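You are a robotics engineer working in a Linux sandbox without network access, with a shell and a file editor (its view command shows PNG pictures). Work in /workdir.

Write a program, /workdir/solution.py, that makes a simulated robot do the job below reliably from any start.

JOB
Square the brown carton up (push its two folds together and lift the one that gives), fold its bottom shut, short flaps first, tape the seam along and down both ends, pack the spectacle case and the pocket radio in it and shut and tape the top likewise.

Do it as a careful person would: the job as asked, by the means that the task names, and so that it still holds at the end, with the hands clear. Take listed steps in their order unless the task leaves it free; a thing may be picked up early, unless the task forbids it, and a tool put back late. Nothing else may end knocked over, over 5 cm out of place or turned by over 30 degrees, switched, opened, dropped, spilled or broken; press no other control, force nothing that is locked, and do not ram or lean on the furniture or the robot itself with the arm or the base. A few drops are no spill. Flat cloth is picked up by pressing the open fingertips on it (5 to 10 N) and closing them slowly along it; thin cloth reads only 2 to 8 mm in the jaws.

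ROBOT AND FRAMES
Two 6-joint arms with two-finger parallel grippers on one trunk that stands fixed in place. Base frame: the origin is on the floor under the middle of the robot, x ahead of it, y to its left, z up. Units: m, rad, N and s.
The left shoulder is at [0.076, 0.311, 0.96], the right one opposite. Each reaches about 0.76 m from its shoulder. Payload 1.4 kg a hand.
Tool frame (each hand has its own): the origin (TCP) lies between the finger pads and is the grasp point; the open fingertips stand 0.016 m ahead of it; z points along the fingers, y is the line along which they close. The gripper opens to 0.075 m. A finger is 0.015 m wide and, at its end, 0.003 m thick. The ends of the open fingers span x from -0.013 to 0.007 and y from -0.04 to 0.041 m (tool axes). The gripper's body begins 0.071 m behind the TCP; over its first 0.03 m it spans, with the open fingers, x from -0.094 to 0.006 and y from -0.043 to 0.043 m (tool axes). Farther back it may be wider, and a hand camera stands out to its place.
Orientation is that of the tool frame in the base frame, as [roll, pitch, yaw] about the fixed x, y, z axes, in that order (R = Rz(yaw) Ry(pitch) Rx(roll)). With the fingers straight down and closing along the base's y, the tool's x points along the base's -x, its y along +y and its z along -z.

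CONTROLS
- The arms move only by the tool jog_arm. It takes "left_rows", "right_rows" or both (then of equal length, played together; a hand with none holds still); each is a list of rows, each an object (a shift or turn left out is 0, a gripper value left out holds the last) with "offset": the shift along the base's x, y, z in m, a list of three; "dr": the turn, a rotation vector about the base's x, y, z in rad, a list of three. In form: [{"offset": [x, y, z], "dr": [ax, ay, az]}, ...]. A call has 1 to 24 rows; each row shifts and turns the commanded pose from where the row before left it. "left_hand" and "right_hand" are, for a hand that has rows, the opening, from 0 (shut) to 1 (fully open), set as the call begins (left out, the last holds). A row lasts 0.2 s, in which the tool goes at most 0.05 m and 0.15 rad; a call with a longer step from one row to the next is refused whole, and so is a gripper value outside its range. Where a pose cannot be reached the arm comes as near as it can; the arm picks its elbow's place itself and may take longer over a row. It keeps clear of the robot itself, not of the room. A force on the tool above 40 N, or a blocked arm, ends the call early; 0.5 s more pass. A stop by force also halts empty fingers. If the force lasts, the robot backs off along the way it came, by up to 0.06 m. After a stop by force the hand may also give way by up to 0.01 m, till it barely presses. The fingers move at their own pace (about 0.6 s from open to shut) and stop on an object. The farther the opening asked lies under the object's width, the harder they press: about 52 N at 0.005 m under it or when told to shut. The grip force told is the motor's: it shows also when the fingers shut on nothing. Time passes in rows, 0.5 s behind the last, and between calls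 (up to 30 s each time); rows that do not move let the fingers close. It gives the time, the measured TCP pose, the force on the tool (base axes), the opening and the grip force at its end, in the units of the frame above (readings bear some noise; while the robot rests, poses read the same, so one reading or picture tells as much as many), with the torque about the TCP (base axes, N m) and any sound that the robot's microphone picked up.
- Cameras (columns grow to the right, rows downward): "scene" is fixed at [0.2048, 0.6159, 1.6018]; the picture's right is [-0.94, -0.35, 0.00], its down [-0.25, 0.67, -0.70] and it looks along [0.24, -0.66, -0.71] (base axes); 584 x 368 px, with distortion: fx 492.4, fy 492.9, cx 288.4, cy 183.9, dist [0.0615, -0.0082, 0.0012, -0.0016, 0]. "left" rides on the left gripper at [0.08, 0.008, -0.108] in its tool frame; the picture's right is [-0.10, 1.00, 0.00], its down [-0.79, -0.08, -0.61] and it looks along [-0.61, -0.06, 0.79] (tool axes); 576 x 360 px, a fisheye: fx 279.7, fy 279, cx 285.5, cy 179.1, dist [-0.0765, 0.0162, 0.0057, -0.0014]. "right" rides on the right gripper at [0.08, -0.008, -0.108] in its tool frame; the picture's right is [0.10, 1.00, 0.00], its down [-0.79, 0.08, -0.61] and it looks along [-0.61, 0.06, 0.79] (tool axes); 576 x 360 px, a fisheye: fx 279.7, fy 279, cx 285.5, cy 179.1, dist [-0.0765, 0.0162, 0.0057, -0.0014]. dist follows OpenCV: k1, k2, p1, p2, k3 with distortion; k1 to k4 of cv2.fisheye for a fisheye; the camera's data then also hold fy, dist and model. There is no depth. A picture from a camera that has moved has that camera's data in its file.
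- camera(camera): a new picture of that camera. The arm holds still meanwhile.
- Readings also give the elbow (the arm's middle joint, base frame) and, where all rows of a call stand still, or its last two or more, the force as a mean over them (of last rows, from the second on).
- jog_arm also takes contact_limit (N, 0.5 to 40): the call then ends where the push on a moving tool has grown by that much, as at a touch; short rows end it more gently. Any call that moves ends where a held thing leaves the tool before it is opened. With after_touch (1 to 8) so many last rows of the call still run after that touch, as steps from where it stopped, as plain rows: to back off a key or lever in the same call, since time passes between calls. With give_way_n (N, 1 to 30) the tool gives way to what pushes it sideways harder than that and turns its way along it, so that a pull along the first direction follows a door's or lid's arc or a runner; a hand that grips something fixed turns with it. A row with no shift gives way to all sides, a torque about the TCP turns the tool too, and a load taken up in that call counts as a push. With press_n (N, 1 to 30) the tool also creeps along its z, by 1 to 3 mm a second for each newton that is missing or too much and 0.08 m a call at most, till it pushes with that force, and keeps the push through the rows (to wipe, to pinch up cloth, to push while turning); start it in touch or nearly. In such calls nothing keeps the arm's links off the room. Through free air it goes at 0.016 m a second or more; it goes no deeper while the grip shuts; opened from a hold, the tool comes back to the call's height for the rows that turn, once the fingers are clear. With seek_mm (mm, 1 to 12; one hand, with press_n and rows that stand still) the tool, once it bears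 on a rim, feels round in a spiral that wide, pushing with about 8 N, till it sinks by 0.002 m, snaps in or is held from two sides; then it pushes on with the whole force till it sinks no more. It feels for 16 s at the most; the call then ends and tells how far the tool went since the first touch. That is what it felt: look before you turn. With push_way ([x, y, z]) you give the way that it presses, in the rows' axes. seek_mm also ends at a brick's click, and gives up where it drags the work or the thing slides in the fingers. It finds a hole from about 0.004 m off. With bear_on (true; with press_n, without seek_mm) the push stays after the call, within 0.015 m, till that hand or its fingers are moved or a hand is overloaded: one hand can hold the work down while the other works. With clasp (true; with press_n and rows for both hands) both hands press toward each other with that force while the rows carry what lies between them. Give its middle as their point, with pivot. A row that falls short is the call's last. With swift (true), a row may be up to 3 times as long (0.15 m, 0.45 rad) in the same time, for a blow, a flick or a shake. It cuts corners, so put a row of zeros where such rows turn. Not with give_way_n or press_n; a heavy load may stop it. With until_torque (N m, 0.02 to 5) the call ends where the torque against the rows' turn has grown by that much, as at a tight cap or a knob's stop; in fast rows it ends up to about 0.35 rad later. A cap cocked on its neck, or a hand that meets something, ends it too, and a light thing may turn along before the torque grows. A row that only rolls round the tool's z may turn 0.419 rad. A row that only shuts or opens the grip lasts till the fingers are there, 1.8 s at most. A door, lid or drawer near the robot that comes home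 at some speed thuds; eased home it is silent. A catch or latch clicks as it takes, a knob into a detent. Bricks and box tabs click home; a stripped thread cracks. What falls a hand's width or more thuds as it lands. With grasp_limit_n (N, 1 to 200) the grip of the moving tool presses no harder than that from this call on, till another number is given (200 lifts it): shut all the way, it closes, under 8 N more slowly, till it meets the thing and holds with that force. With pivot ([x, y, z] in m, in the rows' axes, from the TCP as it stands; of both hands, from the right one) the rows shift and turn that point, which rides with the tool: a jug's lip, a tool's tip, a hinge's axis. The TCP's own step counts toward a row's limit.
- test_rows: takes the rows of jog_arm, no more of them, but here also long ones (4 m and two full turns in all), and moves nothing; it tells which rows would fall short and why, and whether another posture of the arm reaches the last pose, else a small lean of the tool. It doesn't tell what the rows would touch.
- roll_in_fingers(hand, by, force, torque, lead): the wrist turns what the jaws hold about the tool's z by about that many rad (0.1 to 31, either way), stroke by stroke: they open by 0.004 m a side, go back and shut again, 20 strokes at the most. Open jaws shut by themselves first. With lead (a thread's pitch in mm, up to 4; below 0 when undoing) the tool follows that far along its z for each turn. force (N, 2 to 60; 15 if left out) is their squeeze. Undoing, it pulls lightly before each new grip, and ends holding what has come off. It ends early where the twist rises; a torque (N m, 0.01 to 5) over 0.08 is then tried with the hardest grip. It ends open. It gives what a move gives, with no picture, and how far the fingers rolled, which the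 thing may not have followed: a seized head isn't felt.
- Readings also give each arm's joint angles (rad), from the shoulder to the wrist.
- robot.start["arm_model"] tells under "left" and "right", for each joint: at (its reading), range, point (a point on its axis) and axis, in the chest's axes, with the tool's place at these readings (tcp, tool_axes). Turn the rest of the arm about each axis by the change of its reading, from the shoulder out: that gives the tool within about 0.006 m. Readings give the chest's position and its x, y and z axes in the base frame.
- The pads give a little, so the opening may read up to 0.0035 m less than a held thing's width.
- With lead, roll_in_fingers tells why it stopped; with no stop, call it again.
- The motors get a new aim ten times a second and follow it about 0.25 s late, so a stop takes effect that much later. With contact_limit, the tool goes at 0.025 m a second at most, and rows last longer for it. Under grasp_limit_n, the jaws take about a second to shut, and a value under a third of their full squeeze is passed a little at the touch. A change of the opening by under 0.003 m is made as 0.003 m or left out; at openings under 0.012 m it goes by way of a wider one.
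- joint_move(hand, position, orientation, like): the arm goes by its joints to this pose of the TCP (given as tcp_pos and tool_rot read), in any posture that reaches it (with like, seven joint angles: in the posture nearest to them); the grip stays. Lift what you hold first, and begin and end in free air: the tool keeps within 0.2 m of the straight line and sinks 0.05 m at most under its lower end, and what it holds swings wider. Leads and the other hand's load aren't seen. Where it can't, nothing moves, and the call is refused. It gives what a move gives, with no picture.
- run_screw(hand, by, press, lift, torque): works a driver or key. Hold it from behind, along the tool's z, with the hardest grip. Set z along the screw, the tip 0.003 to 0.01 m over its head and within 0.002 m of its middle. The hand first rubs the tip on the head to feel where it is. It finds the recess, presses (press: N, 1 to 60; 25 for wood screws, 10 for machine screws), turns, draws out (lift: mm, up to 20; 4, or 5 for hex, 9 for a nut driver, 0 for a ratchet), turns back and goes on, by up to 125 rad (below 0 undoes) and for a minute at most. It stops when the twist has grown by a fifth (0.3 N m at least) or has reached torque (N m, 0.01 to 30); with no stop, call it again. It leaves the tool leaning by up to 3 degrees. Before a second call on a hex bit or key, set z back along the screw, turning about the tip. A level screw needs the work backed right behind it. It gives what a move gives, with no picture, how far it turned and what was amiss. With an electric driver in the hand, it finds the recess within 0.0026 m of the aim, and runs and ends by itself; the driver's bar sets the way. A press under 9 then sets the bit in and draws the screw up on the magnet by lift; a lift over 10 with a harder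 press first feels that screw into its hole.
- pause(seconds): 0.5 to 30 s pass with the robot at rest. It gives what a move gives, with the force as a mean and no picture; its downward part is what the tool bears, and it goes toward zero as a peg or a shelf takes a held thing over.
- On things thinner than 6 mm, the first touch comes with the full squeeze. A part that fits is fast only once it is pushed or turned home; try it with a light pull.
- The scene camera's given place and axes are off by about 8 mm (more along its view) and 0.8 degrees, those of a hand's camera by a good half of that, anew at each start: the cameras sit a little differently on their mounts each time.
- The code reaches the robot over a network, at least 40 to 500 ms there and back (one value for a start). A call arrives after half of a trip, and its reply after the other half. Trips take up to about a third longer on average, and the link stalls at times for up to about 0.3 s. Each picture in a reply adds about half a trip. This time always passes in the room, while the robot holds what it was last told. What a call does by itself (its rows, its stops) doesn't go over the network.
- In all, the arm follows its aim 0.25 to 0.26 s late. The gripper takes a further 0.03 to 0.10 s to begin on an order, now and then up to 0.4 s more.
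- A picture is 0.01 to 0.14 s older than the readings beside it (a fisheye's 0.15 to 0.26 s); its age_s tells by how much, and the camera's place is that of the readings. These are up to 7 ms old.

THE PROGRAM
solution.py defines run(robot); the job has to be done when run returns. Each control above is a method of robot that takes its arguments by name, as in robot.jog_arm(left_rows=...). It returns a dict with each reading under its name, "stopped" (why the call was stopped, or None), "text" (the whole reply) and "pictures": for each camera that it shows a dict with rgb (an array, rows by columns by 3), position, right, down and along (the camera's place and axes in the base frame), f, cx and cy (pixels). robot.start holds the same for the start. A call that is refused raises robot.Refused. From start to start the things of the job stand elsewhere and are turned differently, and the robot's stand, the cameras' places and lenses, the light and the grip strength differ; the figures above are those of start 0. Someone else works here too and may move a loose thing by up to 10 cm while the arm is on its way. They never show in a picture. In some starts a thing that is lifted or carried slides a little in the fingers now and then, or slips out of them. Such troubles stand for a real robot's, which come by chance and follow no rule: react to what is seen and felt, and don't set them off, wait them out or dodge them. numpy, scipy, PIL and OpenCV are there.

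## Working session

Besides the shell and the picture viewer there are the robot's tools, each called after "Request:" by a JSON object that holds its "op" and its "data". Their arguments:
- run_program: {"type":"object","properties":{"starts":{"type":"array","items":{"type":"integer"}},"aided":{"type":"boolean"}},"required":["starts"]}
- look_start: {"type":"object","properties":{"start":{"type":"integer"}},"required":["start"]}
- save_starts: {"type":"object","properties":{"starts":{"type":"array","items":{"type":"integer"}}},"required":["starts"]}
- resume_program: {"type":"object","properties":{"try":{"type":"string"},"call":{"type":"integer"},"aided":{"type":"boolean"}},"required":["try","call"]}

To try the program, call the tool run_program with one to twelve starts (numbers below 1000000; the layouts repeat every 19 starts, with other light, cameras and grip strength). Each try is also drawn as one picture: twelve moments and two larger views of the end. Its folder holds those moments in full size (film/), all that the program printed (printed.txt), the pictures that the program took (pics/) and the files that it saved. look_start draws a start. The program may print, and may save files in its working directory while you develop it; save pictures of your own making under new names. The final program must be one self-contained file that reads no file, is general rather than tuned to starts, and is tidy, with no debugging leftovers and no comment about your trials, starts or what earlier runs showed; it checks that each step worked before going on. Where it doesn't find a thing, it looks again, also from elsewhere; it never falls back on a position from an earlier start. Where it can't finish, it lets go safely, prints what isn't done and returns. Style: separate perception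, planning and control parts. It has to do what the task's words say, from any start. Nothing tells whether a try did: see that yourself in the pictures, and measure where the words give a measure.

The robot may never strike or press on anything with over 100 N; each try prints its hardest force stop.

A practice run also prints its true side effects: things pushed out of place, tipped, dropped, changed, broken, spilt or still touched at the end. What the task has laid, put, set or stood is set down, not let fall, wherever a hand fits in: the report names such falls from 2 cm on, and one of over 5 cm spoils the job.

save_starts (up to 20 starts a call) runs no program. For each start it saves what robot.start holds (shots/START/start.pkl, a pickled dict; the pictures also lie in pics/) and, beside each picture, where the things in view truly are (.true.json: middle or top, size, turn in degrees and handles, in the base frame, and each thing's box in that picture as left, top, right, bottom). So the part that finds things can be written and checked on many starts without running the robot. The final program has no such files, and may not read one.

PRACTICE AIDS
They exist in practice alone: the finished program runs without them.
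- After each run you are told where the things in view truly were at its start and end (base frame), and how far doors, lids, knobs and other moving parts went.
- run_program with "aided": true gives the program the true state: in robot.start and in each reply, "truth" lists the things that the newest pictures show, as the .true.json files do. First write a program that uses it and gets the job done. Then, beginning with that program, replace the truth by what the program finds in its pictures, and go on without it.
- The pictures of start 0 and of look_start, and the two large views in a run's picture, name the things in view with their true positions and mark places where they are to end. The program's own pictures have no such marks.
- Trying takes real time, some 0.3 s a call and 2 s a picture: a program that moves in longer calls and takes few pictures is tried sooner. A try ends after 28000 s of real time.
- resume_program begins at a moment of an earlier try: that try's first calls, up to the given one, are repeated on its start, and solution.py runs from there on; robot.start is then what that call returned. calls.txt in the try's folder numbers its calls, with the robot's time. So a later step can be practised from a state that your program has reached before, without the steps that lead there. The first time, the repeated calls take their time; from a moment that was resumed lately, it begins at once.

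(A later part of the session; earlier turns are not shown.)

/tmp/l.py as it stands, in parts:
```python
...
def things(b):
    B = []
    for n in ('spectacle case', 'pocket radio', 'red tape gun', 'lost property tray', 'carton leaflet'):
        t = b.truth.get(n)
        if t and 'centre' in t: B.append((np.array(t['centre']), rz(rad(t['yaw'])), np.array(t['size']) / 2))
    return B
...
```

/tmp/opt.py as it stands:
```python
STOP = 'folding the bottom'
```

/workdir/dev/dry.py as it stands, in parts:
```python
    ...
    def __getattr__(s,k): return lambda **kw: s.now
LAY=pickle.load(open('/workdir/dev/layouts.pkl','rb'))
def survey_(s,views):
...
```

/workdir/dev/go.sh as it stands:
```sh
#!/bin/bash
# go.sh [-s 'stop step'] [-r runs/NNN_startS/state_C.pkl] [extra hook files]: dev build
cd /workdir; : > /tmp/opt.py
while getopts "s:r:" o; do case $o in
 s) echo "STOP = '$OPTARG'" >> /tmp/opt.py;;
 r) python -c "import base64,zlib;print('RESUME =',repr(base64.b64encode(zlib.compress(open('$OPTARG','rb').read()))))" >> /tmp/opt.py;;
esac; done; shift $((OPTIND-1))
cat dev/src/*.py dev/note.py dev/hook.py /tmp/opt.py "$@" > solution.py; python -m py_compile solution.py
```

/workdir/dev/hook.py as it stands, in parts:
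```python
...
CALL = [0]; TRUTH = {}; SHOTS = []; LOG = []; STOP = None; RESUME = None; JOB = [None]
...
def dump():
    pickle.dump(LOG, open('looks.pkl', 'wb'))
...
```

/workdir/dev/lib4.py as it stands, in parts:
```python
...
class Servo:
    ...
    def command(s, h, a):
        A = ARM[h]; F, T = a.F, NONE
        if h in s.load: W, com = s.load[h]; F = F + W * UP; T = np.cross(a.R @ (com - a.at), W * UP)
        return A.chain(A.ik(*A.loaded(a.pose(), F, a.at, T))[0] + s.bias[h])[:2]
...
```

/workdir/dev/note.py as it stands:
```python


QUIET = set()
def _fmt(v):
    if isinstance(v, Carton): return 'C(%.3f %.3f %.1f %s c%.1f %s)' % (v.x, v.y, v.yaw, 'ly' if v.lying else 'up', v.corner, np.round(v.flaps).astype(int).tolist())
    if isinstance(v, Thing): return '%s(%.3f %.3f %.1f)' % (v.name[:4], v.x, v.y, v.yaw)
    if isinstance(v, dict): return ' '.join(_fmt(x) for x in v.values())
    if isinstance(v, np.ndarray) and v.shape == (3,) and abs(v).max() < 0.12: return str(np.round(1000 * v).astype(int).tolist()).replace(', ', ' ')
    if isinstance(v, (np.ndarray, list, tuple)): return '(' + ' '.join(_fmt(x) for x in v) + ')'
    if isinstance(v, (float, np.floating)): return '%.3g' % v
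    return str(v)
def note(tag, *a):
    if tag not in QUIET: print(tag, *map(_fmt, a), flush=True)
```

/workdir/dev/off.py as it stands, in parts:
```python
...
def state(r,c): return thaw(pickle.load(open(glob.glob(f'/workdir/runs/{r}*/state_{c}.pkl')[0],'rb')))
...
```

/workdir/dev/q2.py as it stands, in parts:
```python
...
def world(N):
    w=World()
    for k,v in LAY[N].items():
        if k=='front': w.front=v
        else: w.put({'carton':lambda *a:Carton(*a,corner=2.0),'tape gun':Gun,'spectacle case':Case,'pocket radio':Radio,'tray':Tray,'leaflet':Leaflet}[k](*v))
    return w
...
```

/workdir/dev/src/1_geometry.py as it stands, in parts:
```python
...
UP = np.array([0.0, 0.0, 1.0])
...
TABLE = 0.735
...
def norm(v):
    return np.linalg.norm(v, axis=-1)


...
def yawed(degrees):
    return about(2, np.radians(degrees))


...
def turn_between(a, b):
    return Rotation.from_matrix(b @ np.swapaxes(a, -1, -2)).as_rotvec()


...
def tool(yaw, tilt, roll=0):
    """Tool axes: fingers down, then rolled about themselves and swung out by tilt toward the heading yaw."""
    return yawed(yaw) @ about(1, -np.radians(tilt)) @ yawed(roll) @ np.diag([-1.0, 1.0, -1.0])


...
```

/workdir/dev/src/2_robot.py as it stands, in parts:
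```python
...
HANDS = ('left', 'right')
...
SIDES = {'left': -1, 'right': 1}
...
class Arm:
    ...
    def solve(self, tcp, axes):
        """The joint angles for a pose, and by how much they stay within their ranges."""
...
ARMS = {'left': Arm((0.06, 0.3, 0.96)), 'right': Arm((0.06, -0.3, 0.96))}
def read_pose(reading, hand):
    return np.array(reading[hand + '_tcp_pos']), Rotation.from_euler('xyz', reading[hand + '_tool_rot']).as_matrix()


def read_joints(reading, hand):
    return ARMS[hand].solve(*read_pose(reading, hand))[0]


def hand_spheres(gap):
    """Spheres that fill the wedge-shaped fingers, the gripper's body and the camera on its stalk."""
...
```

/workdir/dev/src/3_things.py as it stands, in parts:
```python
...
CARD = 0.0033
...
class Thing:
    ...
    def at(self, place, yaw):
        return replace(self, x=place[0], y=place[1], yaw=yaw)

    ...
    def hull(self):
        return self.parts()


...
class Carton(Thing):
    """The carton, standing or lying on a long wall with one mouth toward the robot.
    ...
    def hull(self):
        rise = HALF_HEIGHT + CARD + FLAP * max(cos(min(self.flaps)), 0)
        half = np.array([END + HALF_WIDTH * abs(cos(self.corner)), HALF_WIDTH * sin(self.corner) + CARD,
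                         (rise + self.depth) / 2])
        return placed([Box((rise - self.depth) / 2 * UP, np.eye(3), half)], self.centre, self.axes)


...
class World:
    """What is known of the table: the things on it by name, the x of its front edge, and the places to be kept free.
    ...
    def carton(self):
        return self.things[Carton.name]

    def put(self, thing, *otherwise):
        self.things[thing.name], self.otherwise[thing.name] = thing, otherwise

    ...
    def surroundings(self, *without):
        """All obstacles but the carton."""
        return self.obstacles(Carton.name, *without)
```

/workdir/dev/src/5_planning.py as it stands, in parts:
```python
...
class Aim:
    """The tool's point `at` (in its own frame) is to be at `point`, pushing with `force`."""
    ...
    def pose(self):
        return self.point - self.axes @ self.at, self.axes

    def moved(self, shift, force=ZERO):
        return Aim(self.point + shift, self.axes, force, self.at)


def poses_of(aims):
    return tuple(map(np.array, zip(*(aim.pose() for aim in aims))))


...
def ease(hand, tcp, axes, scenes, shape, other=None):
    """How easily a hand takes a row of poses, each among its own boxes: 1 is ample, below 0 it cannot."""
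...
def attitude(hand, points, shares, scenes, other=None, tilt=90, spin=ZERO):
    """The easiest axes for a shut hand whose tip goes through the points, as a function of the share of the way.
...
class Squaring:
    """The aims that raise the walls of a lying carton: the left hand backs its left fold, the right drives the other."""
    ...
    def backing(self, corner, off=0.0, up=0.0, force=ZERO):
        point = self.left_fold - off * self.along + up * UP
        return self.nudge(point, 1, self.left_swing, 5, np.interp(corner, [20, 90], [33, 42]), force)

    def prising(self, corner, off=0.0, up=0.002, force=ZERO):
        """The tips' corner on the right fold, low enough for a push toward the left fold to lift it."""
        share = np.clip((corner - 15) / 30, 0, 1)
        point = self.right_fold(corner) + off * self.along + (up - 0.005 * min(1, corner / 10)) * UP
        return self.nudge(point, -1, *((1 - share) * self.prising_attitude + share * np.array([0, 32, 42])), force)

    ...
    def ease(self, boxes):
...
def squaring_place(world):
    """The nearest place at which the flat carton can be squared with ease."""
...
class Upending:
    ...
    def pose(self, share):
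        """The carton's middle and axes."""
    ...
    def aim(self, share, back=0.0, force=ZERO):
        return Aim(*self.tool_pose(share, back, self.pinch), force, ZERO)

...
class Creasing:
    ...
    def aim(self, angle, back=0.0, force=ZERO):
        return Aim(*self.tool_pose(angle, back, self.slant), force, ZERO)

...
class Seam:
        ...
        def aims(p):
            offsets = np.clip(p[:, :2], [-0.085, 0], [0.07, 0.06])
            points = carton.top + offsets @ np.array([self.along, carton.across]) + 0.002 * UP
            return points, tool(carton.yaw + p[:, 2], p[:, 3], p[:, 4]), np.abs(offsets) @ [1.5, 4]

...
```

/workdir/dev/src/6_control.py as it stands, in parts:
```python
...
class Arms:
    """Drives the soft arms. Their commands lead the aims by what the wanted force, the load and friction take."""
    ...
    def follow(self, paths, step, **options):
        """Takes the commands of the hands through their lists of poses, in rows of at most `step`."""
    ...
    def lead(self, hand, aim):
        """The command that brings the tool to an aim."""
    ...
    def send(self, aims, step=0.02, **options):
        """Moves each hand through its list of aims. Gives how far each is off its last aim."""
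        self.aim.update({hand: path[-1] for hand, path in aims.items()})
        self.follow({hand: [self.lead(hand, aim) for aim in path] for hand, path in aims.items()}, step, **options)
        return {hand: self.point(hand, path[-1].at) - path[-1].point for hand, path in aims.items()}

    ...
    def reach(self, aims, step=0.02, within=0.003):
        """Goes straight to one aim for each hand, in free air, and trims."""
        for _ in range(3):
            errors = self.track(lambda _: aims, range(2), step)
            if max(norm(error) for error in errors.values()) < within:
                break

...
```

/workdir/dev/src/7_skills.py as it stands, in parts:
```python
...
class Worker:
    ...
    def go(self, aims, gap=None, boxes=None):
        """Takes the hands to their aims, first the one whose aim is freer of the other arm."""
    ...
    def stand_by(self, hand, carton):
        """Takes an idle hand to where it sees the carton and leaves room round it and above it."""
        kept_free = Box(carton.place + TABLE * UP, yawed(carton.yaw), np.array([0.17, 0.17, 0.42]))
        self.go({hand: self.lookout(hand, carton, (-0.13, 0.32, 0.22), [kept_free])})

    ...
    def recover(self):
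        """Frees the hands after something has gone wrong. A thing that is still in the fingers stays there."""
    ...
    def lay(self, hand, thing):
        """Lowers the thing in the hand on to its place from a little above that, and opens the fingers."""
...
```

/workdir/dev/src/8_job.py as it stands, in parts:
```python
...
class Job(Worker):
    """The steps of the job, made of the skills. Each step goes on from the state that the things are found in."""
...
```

View /workdir/runs/070_start15/film.png

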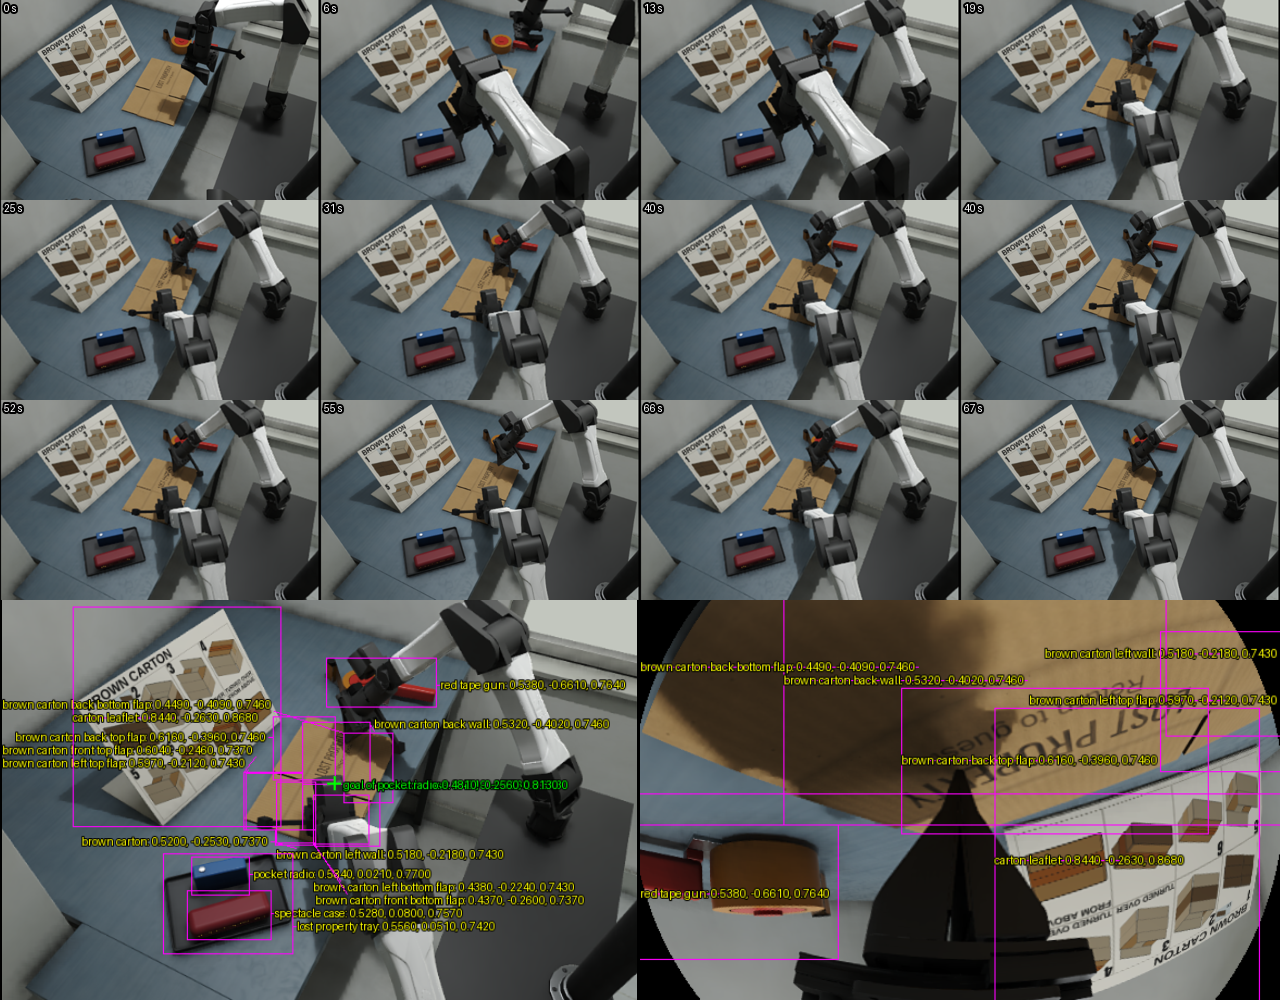

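```bash
cd /workdir/runs; grep -l blocked */printed.txt; grep -h blocked */printed.txt | cut -c1-220 | sort | uniq -c
```

```text
013_start11/printed.txt
029_start11/printed.txt
031_start11/printed.txt
039_start11/printed.txt
040_start11/printed.txt
041_start11/printed.txt
044_start11/printed.txt
070_start15/printed.txt
      1   #34 STOP stopped in row 3 (left hand): the arm was blocked (hand on something outside); the commanded pose is now the measured one []
      1   #52 STOP stopped in row 3 (left hand): the arm was blocked (hand on something outside); the commanded pose is now the measured one []
      1 #6 squaring the   #16 STOP stopped in row 3 (left hand): the arm was blocked (hand on something outside); the commanded pose is now the measured one []
      1 STOP stopped in row 11 (left hand): the arm was blocked (hand on something outside); the comman []
      1 STOP stopped in row 2 (left hand): the arm was blocked (hand on something outside); the command []
      1 STOP stopped in row 2 (left hand): the arm was blocked (hand on something outside); the commanded pose is now the measured one []
      1 STOP stopped in row 20 (left hand): the arm was blocked (hand on something outside); the comman []
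      1 STOP stopped in row 21 (left hand): the arm was blocked (hand on something outside); the comman []
      1 STOP stopped in row 21 (left hand): the arm was blocked (hand on something outside); the commanded pose is now the measured one []
      1 STOP stopped in row 23 (left hand): the arm was blocked (hand on something outside); the comman []
      1 STOP stopped in row 3 (left hand): the arm was blocked (hand on something outside); the command []
      1 STOP stopped in row 3 (left hand): the arm was blocked (hand on something outside); the commanded pose is now the measured one []
      1 STOP stopped in row 4 (left hand): the arm was blocked (hand on something outside); the commanded pose is now the measured one []
      1 STOP stopped in row 6 (left hand): the arm was blocked (hand on something outside); the command []
      2 STOP stopped in row 6 (left hand): the arm was blocked (hand on something outside); the commanded pose is now the measured one []
      2 STOP stopped in row 6 (right hand): the arm was blocked (hand on something outside); the commanded pose is now the measured one []
      1 STOP stopped in row 7 (left hand): the arm was blocked (hand on something outside); the command []
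      2 Trouble: stopped in row 3 (left hand): the arm was blocked (hand on something outside); the commanded pose is now the measured one.
```

```bash
cd /workdir; cat > /tmp/x.py <<'EOF'


def exp(self):
    arms = self.arms; self.stand_by('right', self.world.carton); c = self.world.carton
    for (x, y, yaw, tilt, lateral) in ((0.45, 0.3, 0, 25, 0), (0.66, 0.28, 0, 45, 0), (0.66, 0.28, 0, 70, 0), (0.47, -0.08, -45, 45, 0), (0.47, -0.08, -45, 70, 0), (0.47, -0.08, -45, 70, 0.055), (0.66, 0.28, 0, 45, 0.04)):
        axes = tool(yaw, tilt, 180 if tilt > 40 else 0)
        for roll in (180, 90, -90, 0, 60, -60, 120, -120):
            axes = tool(yaw, tilt, roll); aim = Aim(np.array([x, y, TABLE + 0.004]), axes)
            e = ease('left', *poses_of([aim]), [self.world.surroundings()], hand_spheres(0))[0]
            if e > 0.5: break
        else: print('no pose', x, y, tilt); continue
        try:
            self.go({'left': aim.moved(0.05 * UP)}, 0.0); arms.reach({'left': aim.moved(0.015 * UP)})
            arms.send({'left': [aim.moved(-0.004 * UP)]})
        except Trouble as t: print(t); continue
        print('pose', x, y, tilt, roll, lateral)
        def show(tag):
            p, R = read_pose(arms.reading, 'left'); cp, cR = last
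            return '%s off %.0f %s ang %.2f dq %s F %s' % (tag, 1000 * norm(cp - p), np.round(1000 * (cp - p)), norm(turn_between(R, cR)), np.round(ARMS['left'].solve(cp, cR)[0] - read_joints(arms.reading, 'left'), 2), np.round(arms.reading['left_force']))
        prev = ''
        for k in range(1, 40):
            f = k if not lateral else 0
            a = aim.moved(-0.004 * UP, -1.0 * k * UP)
            if lateral:
                f = 4.0
                a = aim.moved(-0.004 * UP + 0.012 * max(k - 1, 0) * np.array([-1, 0, 0]) * (1 if x > .5 else 0) + 0.012 * max(k - 1, 0) * np.array([0, 1, 0]) * (x < .5), -f * UP)
                if k > 6: print(prev); break
            last = arms.lead('left', a)
            try: arms.follow({'left': [last] * (1 if lateral else 2)}, 0.004 if lateral else 0.02); prev = show('ok %d' % k)
            except Trouble as t: print(prev); print(show('STOP %d' % k)); break
            if norm(np.array(arms.reading['left_force'])) > 30: print(prev); break
        self.recover()
Job.steps = lambda self: [('finding', self.survey), ('exp', lambda: exp(self))]
EOF
dev/go.sh /tmp/x.py; echo ok
```

```text
ok
```

Request:
{"op": "run_program", "data": {"starts": [15], "aided": true}}

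```text
start 15: the program ran to its end; ended at 82 s after 51 calls; force stops 2, the hardest at 40 N; side effects: none; picture: runs/071_start15/film.png
truly, at the start (base frame, m): brown carton middle [0.526, -0.253, 0.737], turned -84.0 degrees; spectacle case middle [0.528, 0.08, 0.757], turned -45.0 degrees; brown carton inside top [0.487, -0.257, 0.813], turned -84.0 degrees; pocket radio middle [0.584, 0.021, 0.77], turned 41.0 degrees; brown carton left bottom flap middle [0.443, -0.226, 0.743], turned to 0.0 degrees (shut 90.0, open 0.0); brown carton front bottom flap middle [0.443, -0.261, 0.737], turned to 0.0 degrees (shut 90.0, open 0.0); brown carton back bottom flap middle [0.458, -0.41, 0.746], turned to 0.0 degrees (shut 90.0, open 0.0); brown carton left wall middle [0.522, -0.218, 0.743], turned to 2.0 degrees (shut 90.0, open 0.0); brown carton back wall middle [0.541, -0.402, 0.746], turned to 178.0 degrees (shut 90.0, open 0.0); brown carton left top flap middle [0.602, -0.21, 0.743], turned to 0.0 degrees (shut 90.0, open 0.0); brown carton front top flap middle [0.609, -0.244, 0.737], turned to 0.0 degrees (shut 90.0, open 0.0); brown carton back top flap middle [0.624, -0.394, 0.746], turned to 0.0 degrees (shut 90.0, open 0.0)
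truly, at the end (base frame, m): brown carton middle [0.526, -0.253, 0.737], turned -84.0 degrees; spectacle case middle [0.528, 0.08, 0.757], turned -45.0 degrees; brown carton inside top [0.487, -0.257, 0.813], turned -84.0 degrees; pocket radio middle [0.584, 0.021, 0.77], turned 41.0 degrees; brown carton right bottom flap middle [0.465, -0.445, 0.739], turned to -0.0 degrees (shut 90.0, open 0.0); brown carton back bottom flap middle [0.458, -0.41, 0.746], turned to 0.0 degrees (shut 90.0, open 0.0); lost property tray middle [0.556, 0.051, 0.742], turned -47.0 degrees; red tape gun middle [0.538, -0.661, 0.764], turned 9.0 degrees; brown carton right wall middle [0.544, -0.437, 0.739], turned to 2.0 degrees (shut 90.0, open 0.0); brown carton back wall middle [0.541, -0.402, 0.746], turned to 178.0 degrees (shut 90.0, open 0.0); brown carton right top flap middle [0.624, -0.429, 0.739], turned to -0.0 degrees (shut 90.0, open 0.0); brown carton front bottom flap middle [0.443, -0.261, 0.737], turned to 0.0 degrees (shut 90.0, open 0.0); brown carton back top flap middle [0.624, -0.394, 0.746], turned to 0.0 degrees (shut 90.0, open 0.0); brown carton left bottom flap middle [0.443, -0.226, 0.743], turned to 0.0 degrees (shut 90.0, open 0.0); brown carton left wall middle [0.522, -0.218, 0.743], turned to 2.0 degrees (shut 90.0, open 0.0); brown carton front top flap middle [0.609, -0.244, 0.737], turned to 0.0 degrees (shut 90.0, open 0.0)
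truly, parts that move: brown carton left bottom flap turns from 90 (shut) to 0 (open) degrees: 0 at the start, 0 to 0 on the way, 0 at the end; brown carton front bottom flap turns from 90 (shut) to 0 (open) degrees: 0 at the start, 0 to 0 on the way, 0 at the end; brown carton back bottom flap turns from 90 (shut) to 0 (open) degrees: 0 at the start, 0 to 0 on the way, 0 at the end; brown carton left wall turns from 90 (shut) to 0 (open) degrees: 2 at the start, 2 to 2 on the way, 2 at the end; brown carton back wall turns from 90 (shut) to 0 (open) degrees: 178 at the start, 178 to 178 on the way, 178 at the end; brown carton left top flap turns from 90 (shut) to 0 (open) degrees: 0 at the start, 0 to 0 on the way, 0 at the end; brown carton front top flap turns from 90 (shut) to 0 (open) degrees: 0 at the start, 0 to 0 on the way, 0 at the end; brown carton back top flap turns from 90 (shut) to 0 (open) degrees: 0 at the start, 0 to 0 on the way, 0 at the end
#0 finding   #6 survey True cart ERR 1 -8 z0.742 y-0.8 t0 c=2 tape ERR -0 -11 z0.764 y0.4 t0  pock ERR 7 -6 z0.770 y-1.1 t0  spec ERR 5 -4 z0.757 y0.2 t0 
#6 exp   #11 STOP stopped in row 1 (left hand): the force on the tool passed its limit at 40 N (the readings are from after the stop); the commanded pose is now the mea []
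stopped in row 1 (left hand): the force on the tool passed its limit at 40 N (the readings are from after the stop); the commanded pose is now the measured one
  #15 STOP stopped in row 1 (left hand): the force on the tool passed its limit at 40 N (the readings are from after the stop); the commanded pose is now the mea []
stopped in row 1 (left hand): the force on the tool passed its limit at 40 N (the readings are from after the stop); the commanded pose is now the measured one
no pose 0.66 0.28 70
pose 0.47 -0.08 45 -90 0
  #31 STOP stopped in row 2 (left hand): the arm was blocked (hand on something outside); the commanded pose is now the measured one []
ok 10 off 99 [-50.  45. -72.] ang 0.29 dq [-0.    0.07  0.04  0.18 -0.04 -0.03] F [-2.  1. 13.]
STOP 11 off 122 [-63.  55. -89.] ang 0.37 dq [-0.    0.08  0.04  0.24 -0.06 -0.04] F [-0. -0.  0.]
no pose 0.47 -0.08 70
no pose 0.47 -0.08 70
pose 0.66 0.28 45 90 0.04
ok 6 off 47 [-35.  -5. -32.] ang 0.23 dq [-0.01 -0.   -0.03  0.27 -0.    0.02] F [ 4. -0.  2.]
The carton is packed and taped.
end #51 t=82 cpu=4
```

```bash
cd /workdir/dev; cat > /tmp/a.py <<'EOF'
exec(open('/workdir/dev/off.py').read())
S=state('070_start15',6); W=S['job']['world']; c=W.carton; t=c.at((0.451,-0.326),-93.1)
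def spot(hand, carton): return carton.place + SIDES[hand] * 0.12 * carton.along + (TABLE + 3 * CARD) * UP
ax,sc=attitude('left',[spot('left',c)+.05*UP,spot('left',c),spot('left',t)],[0,0,1],[W.surroundings()]*3,tilt=30)
def off(h,a):
    arm=ARMS[h]; q,m=arm.solve(*a.pose()); d=arm.lead(q,a.at,a.force); p,R=arm.pose(q+d); return 'm %.2f off %.3f ang %.2f'%(m,norm(p-a.pose()[0]),norm(turn_between(a.axes,R))),d.round(2),q.round(2)
print(off('left',Aim(spot('left',c),ax(0),-6*UP)), np.degrees(np.arccos(-ax(0)[2,2])))
for s in (10,12,13,17):
    c=state('070_start%d'%s,6)['job']['world']; c=squaring_place(c); q=Squaring(c); al=c.along
    print(s,off('left',q.backing(2,force=20*al-3*UP)),'\n  ',off('right',q.prising(2,force=-20*al)))
EOF
python /tmp/a.py
```

```text
('m 0.42 off 0.080 ang 0.21', array([ 0.  ,  0.05,  0.03,  0.12, -0.01, -0.02]), array([-0.87,  1.29, -0.52, -0.1 , -0.12,  1.64])) 51.85863155937708
10 ('m 0.54 off 0.098 ang 0.30', array([-0.12,  0.01, -0.  , -0.07, -0.26, -0.06]), array([-0.47,  1.11, -0.41,  0.6 , -0.52, -0.35])) 
   ('m 0.65 off 0.087 ang 0.39', array([0.07, 0.01, 0.02, 0.1 , 0.34, 0.06]), array([-0.51,  0.39,  0.83,  0.16,  0.52, -0.74]))
12 ('m 0.21 off 0.117 ang 0.34', array([-0.13, -0.  , -0.02, -0.16, -0.23, -0.06]), array([-0.57,  1.29, -0.76,  0.57, -0.35, -0.81])) 
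   ('m 0.84 off 0.117 ang 0.45', array([0.1 , 0.02, 0.04, 0.22, 0.32, 0.06]), array([-0.58,  0.85, -0.03,  0.7 ,  0.55, -1.02]))
13 ('m 0.40 off 0.100 ang 0.34', array([-0.1 , -0.01, -0.03, -0.22, -0.2 , -0.06]), array([-0.64,  1.18, -0.54,  0.63, -0.5 , -0.42])) 
   ('m 0.88 off 0.118 ang 0.48', array([0.09, 0.03, 0.06, 0.27, 0.29, 0.06]), array([-0.67,  0.73,  0.21,  0.66,  0.55, -1.17]))
17 ('m 1.01 off 0.093 ang 0.35', array([-0.07, -0.02, -0.05, -0.24, -0.19, -0.06]), array([-0.47,  0.78,  0.29,  0.17, -0.49, -0.48])) 
   ('m 0.95 off 0.112 ang 0.45', array([0.09, 0.02, 0.04, 0.21, 0.32, 0.06]), array([-0.32,  0.71,  0.24,  0.57,  0.55, -1.02]))
```

```bash
cd /workdir
cat > /tmp/x.py <<'EOF'


_send = Arms.send
def send_(self, aims, step=0.02, **o):
    e = _send(self, aims, step, **o)
    f = sys._getframe(1)
    while f and f.f_code.co_name not in ('prise', 'erect', 'travel'): f = f.f_back
    if f and f.f_code.co_name != 'travel':
        A = yawed(JOB[0].world.carton.yaw)
        print('   #%d' % CALL[0], f.f_code.co_name, *[h[0] + _fmt(np.clip(e[h] @ A, -.119, .119)) + 'F' + str(np.round(aims[h][-1].force @ A).astype(int).tolist()).replace(', ', ' ') + 'o%d' % (1000 * norm(self.command[h][0] - read_pose(self.reading, h)[0])) for h in aims])
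    return e
Arms.send = send_
EOF
cp /tmp/x.py dev/h_sq.py; dev/go.sh -s 'standing it b' dev/h_sq.py; echo ok
```

```text
ok
```

Request:
{"op": "run_program", "data": {"starts": [17], "aided": true}}

```text
start 17: the program ran to its end; ended at 85 s after 63 calls; force stops 0; side effects: none; picture: runs/072_start17/film.png
truly, at the start (base frame, m): brown carton middle [0.473, -0.094, 0.737], turned -69.0 degrees; spectacle case middle [0.558, 0.113, 0.757], turned 104.0 degrees; brown carton inside top [0.436, -0.108, 0.813], turned -69.0 degrees; pocket radio middle [0.54, 0.193, 0.77], turned -169.0 degrees; red tape gun middle [0.511, -0.548, 0.764], turned 6.0 degrees; brown carton back bottom flap middle [0.449, -0.264, 0.746], turned to 0.0 degrees (shut 90.0, open 0.0); brown carton back wall middle [0.527, -0.234, 0.746], turned to 178.0 degrees (shut 90.0, open 0.0)
truly, at the end (base frame, m): brown carton middle [0.42, -0.088, 0.737], turned -82.0 degrees; spectacle case middle [0.558, 0.114, 0.757], turned 104.0 degrees; brown carton inside top [0.381, -0.093, 0.813], turned -82.0 degrees; pocket radio middle [0.54, 0.193, 0.77], turned -170.0 degrees; brown carton right wall middle [0.435, -0.2, 0.814], turned to 89.1 degrees (shut 90.0, open 0.0); brown carton right bottom flap middle [0.356, -0.21, 0.813], turned to -0.0 degrees (shut 90.0, open 0.0); brown carton right top flap middle [0.514, -0.189, 0.813], turned to -0.0 degrees (shut 90.0, open 0.0); brown carton left bottom flap middle [0.326, 0.011, 0.814], turned to -0.0 degrees (shut 90.0, open 0.0); brown carton left wall middle [0.405, 0.022, 0.814], turned to 89.1 degrees (shut 90.0, open 0.0); brown carton back wall middle [0.42, -0.09, 0.89], turned to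 90.9 degrees (shut 90.0, open 0.0); brown carton back bottom flap middle [0.337, -0.101, 0.89], turned to 0.0 degrees (shut 90.0, open 0.0); brown carton back top flap middle [0.503, -0.079, 0.89], turned to 0.0 degrees (shut 90.0, open 0.0); brown carton left top flap middle [0.485, 0.032, 0.814], turned to 1.3 degrees (shut 90.0, open 0.0); red tape gun middle [0.511, -0.548, 0.764], turned 6.0 degrees; brown carton front bottom flap middle [0.337, -0.099, 0.737], turned to 0.0 degrees (shut 90.0, open 0.0); brown carton front top flap middle [0.503, -0.077, 0.737], turned to 0.0 degrees (shut 90.0, open 0.0)
truly, parts that move: brown carton back bottom flap turns from 90 (shut) to 0 (open) degrees: 0 at the start, 0 to 0 on the way, 0 at the end; brown carton back wall turns from 90 (shut) to 0 (open) degrees: 178 at the start, 45 to 178 on the way, 90.9 at the end; brown carton left bottom flap turns from 90 (shut) to 0 (open) degrees: 0 at the start, 0 to 0 on the way, -0 at the end; brown carton left wall turns from 90 (shut) to 0 (open) degrees: 2 at the start, 2 to 135 on the way, 89.1 at the end; brown carton left top flap turns from 90 (shut) to 0 (open) degrees: 0 at the start, 0 to 5 on the way, 1.3 at the end; brown carton front bottom flap turns from 90 (shut) to 0 (open) degrees: 0 at the start, 0 to 0 on the way, 0 at the end; brown carton front top flap turns from 90 (shut) to 0 (open) degrees: 0 at the start, 0 to 0 on the way, 0 at the end; brown carton back top flap turns from 90 (shut) to 0 (open) degrees: 0 at the start, 0 to 0 on the way, 0 at the end
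#0 finding the    #6 survey True cart ERR 2 -5 z0.742 y-0.2 t0 c=2 tape ERR 2 -6 z0.764 y-0.5 t0  pock ERR 5 -1 z0.770 y-0.5 t0  spec ERR 3 -4 z0.757 y0.3 t0 
#6 squaring the    #30 prise l[-1 0 2]F[0 0 0]o1 r[0 1 3]F[0 0 0]o3
   #31 prise l[0 0 1]F[0 0 0]o1 r[0 0 0]F[0 0 0]o2
   #32 prise l[-5 -2 -3]F[0 0 -3]o10 r[-1 -3 -1]F[0 0 -3]o9
   #33 prise l[5 0 1]F[6 0 -3]o16 r[-6 -4 -1]F[-6 0 -3]o31
   #34 prise l[7 0 2]F[20 0 -3]o92 r[-13 -5 -2]F[-20 0 0]o103
   #35 prise l[6 1 1]F[19 0 -3]o85 r[-10 -6 -6]F[-18 0 -2]o95
   #36 prise l[3 1 -2]F[6 0 -3]o16 r[-8 -6 -7]F[-6 0 -2]o14
   #37 prise l[2 1 -2]F[2 0 -3]o5 r[1 1 1]F[0 0 0]o3
   #38 prise l[1 -2 -4]F[0 0 0]o3 r[-2 0 -6]F[0 0 0]o4
   #49 erect l[-2 0 2]F[0 0 0]o2 r[2 2 2]F[0 0 0]o3
   #50 erect l[1 0 1]F[0 0 0]o2 r[1 0 0]F[0 0 0]o3
   #51 erect l[-4 -2 -3]F[0 0 -3]o11
   #52 erect l[5 0 0]F[9 0 -3]o33 r[-9 0 2]F[-8 0 0]o41
   #54 erect l[0 1 -3]F[2 0 -3]o6 r[6 -4 0]F[-1 0 -4]o24
   #55 erect l[2 1 -2]F[0 0 0]o2
   #57 erect r[9 -15 -7]F[0 0 -5]o12
   #59 erect r[-3 -3 -1]F[0 0 0]o1
#63 standing it  end #63 t=85 cpu=9
```

```bash
cd /workdir/dev; cat > /tmp/a.py <<'EOF'
exec(open('/workdir/dev/off.py').read())
L=pickle.load(open('layouts.pkl','rb'))
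for s in range(10,19):
    W=state('070_start%d'%s,6)['job']['world']; L[s]={n:(float(t.x),float(t.y),float(t.yaw)) for n,t in W.things.items()}; L[s]['front']=float(W.front)
pickle.dump(L,open('layouts.pkl','wb'))
for s in range(19): print(s,'%.2f'%L[s]['front'],*['%s(%.2f %.2f %d)'%(n[:4],*L[s][n]) for n in ('carton','tape gun','tray','spectacle case','pocket radio','leaflet')])
EOF
python /tmp/a.py
cat > /tmp/lay.py <<'EOF'
exec(open('/workdir/dev/off.py').read())
L=pickle.load(open('layouts.pkl','rb'))
K={'carton':lambda *a:Carton(*a,corner=2.0),'tape gun':Gun,'spectacle case':Case,'pocket radio':Radio,'tray':Tray,'leaflet':Leaflet}
def world(s):
    W=World()
    for k,v in L[s].items():
        if k=='front': W.front=v
        else: W.put(K[k](*v))
    return W
def px(p): return (int(130+ (-p[1]-0.2)*200), int(190-(p[0]-0.1)*200))
def sketch(W,label,extra=()):
    I=np.full((200,260,3),255,np.uint8); cv2.line(I,px((W.front,.5)),px((W.front,-.9)),(0,0,0)); cv2.putText(I,label,(2,12),0,.45,(0,0,0))
    for h in HANDS: cv2.circle(I,px(ARMS[h].base+[.04,0,0]),3,(0,0,255),-1)
    for t,col in [(t,(90,90,90)) for t in W.things.values()]+list(extra):
        for b in t.hull():
            P=b.centre+np.array([[a,c,d] for a in(-1,1) for c in(-1,1) for d in (-1,1)])*b.half@b.axes.T
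            cv2.polylines(I,[cv2.convexHull(np.array([px(p) for p in P]))],True,col)
    return I
def sheet(S,name,cols=5):
    S=S+[0*S[0]+255]*(-len(S)%cols); cv2.imwrite(name,np.vstack([np.hstack(S[i:i+cols]) for i in range(0,len(S),cols)]))
EOF
cp /tmp/lay.py lay3.py; cat > /tmp/a.py <<'EOF'
exec(open('/workdir/dev/lay3.py').read())
sheet([sketch(world(s),str(s)) for s in range(19)],'/tmp/lay.png')
EOF
python /tmp/a.py
```

```text
0 0.30 cart(0.48 -0.16 -121) tape(0.42 -0.61 -3) tray(0.50 0.22 88) spec(0.46 0.22 90) pock(0.54 0.22 86) leaf(0.73 -0.21 -90)
1 0.36 cart(0.51 -0.26 -93) tape(0.52 -0.68 30) tray(0.58 0.07 20) spec(0.57 0.10 22) pock(0.60 0.03 18) leaf(0.75 -0.25 -88)
2 0.34 cart(0.53 -0.24 -109) tape(0.49 -0.60 9) tray(0.56 0.10 106) spec(0.53 0.09 108) pock(0.60 0.11 104) leaf(0.84 -0.17 -69)
3 0.24 cart(0.50 -0.34 -79) tape(0.40 -0.68 -8) tray(0.38 0.01 -85) spec(0.42 0.02 -83) pock(0.34 0.01 -87) leaf(0.62 -0.24 -84)
4 0.34 cart(0.53 -0.25 -100) tape(0.52 -0.61 29) tray(0.58 0.11 184) spec(0.58 0.07 186) pock(0.58 0.15 -178) leaf(0.83 -0.10 -106)
5 0.35 cart(0.52 -0.05 -77) tape(0.47 -0.52 0) tray(0.56 0.27 168) spec(0.55 0.23 170) pock(0.57 0.31 166) leaf(0.80 -0.27 -72)
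6 0.28 cart(0.48 -0.28 -82) tape(0.43 -0.67 5) tray(0.48 0.15 187) spec(0.49 0.11 189) pock(0.48 0.19 -175) leaf(0.80 -0.20 -105)
7 0.30 cart(0.47 -0.25 -89) tape(0.45 -0.59 -6) tray(0.55 0.11 -53) spec(0.58 0.14 -51) pock(0.52 0.09 -55) leaf(0.68 -0.27 -86)
8 0.28 cart(0.48 -0.06 -93) tape(0.44 -0.49 -15) tray(0.57 0.26 -17) spec(0.58 0.30 -15) pock(0.56 0.22 -19) leaf(0.73 -0.14 -90)
9 0.25 cart(0.43 -0.18 -86) tape(0.39 -0.52 -11) tray(0.48 0.25 217) spec(0.50 0.22 219) pock(0.45 0.28 -145) leaf(0.63 -0.13 -104)
10 0.26 cart(0.40 -0.20 -107) tape(0.42 -0.54 22) tray(0.45 0.17 26) spec(0.46 0.13 28) pock(0.43 0.20 24) leaf(0.72 -0.13 -97)
11 0.35 cart(0.51 -0.13 -87) tape(0.49 -0.52 3) tray(0.58 0.28 22) spec(0.59 0.24 22) pock(0.56 0.32 18) leaf(0.81 -0.08 -108)
12 0.30 cart(0.53 -0.28 -92) tape(0.46 -0.67 -7) tray(0.49 0.09 26) spec(0.50 0.05 26) pock(0.47 0.13 23) leaf(0.79 -0.26 -94)
13 0.25 cart(0.45 -0.31 -106) tape(0.40 -0.65 9) tray(0.46 0.14 -65) spec(0.49 0.15 -65) pock(0.42 0.12 -66) leaf(0.69 -0.28 -90)
14 0.30 cart(0.50 -0.16 -77) tape(0.45 -0.69 7) tray(0.50 0.16 0) spec(0.49 0.20 1) pock(0.49 0.12 -3) leaf(0.80 -0.17 -98)
15 0.35 cart(0.54 -0.34 -84) tape(0.47 -0.70 9) tray(0.56 0.05 43) spec(0.54 0.07 45) pock(0.59 0.01 39) leaf(0.76 -0.26 -98)
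16 0.31 cart(0.48 -0.18 -98) tape(0.46 -0.60 22) tray(0.58 0.18 -87) spec(0.54 0.18 -87) pock(0.63 0.19 -91) leaf(0.82 -0.19 -85)
17 0.30 cart(0.50 -0.17 -69) tape(0.44 -0.58 5) tray(0.55 0.15 9) spec(0.56 0.11 14) pock(0.55 0.19 10) leaf(0.80 -0.19 -72)
18 0.29 cart(0.47 -0.24 -77) tape(0.44 -0.64 24) tray(0.46 0.21 20) spec(0.45 0.24 21) pock(0.48 0.16 14) leaf(0.78 -0.27 -75)
```

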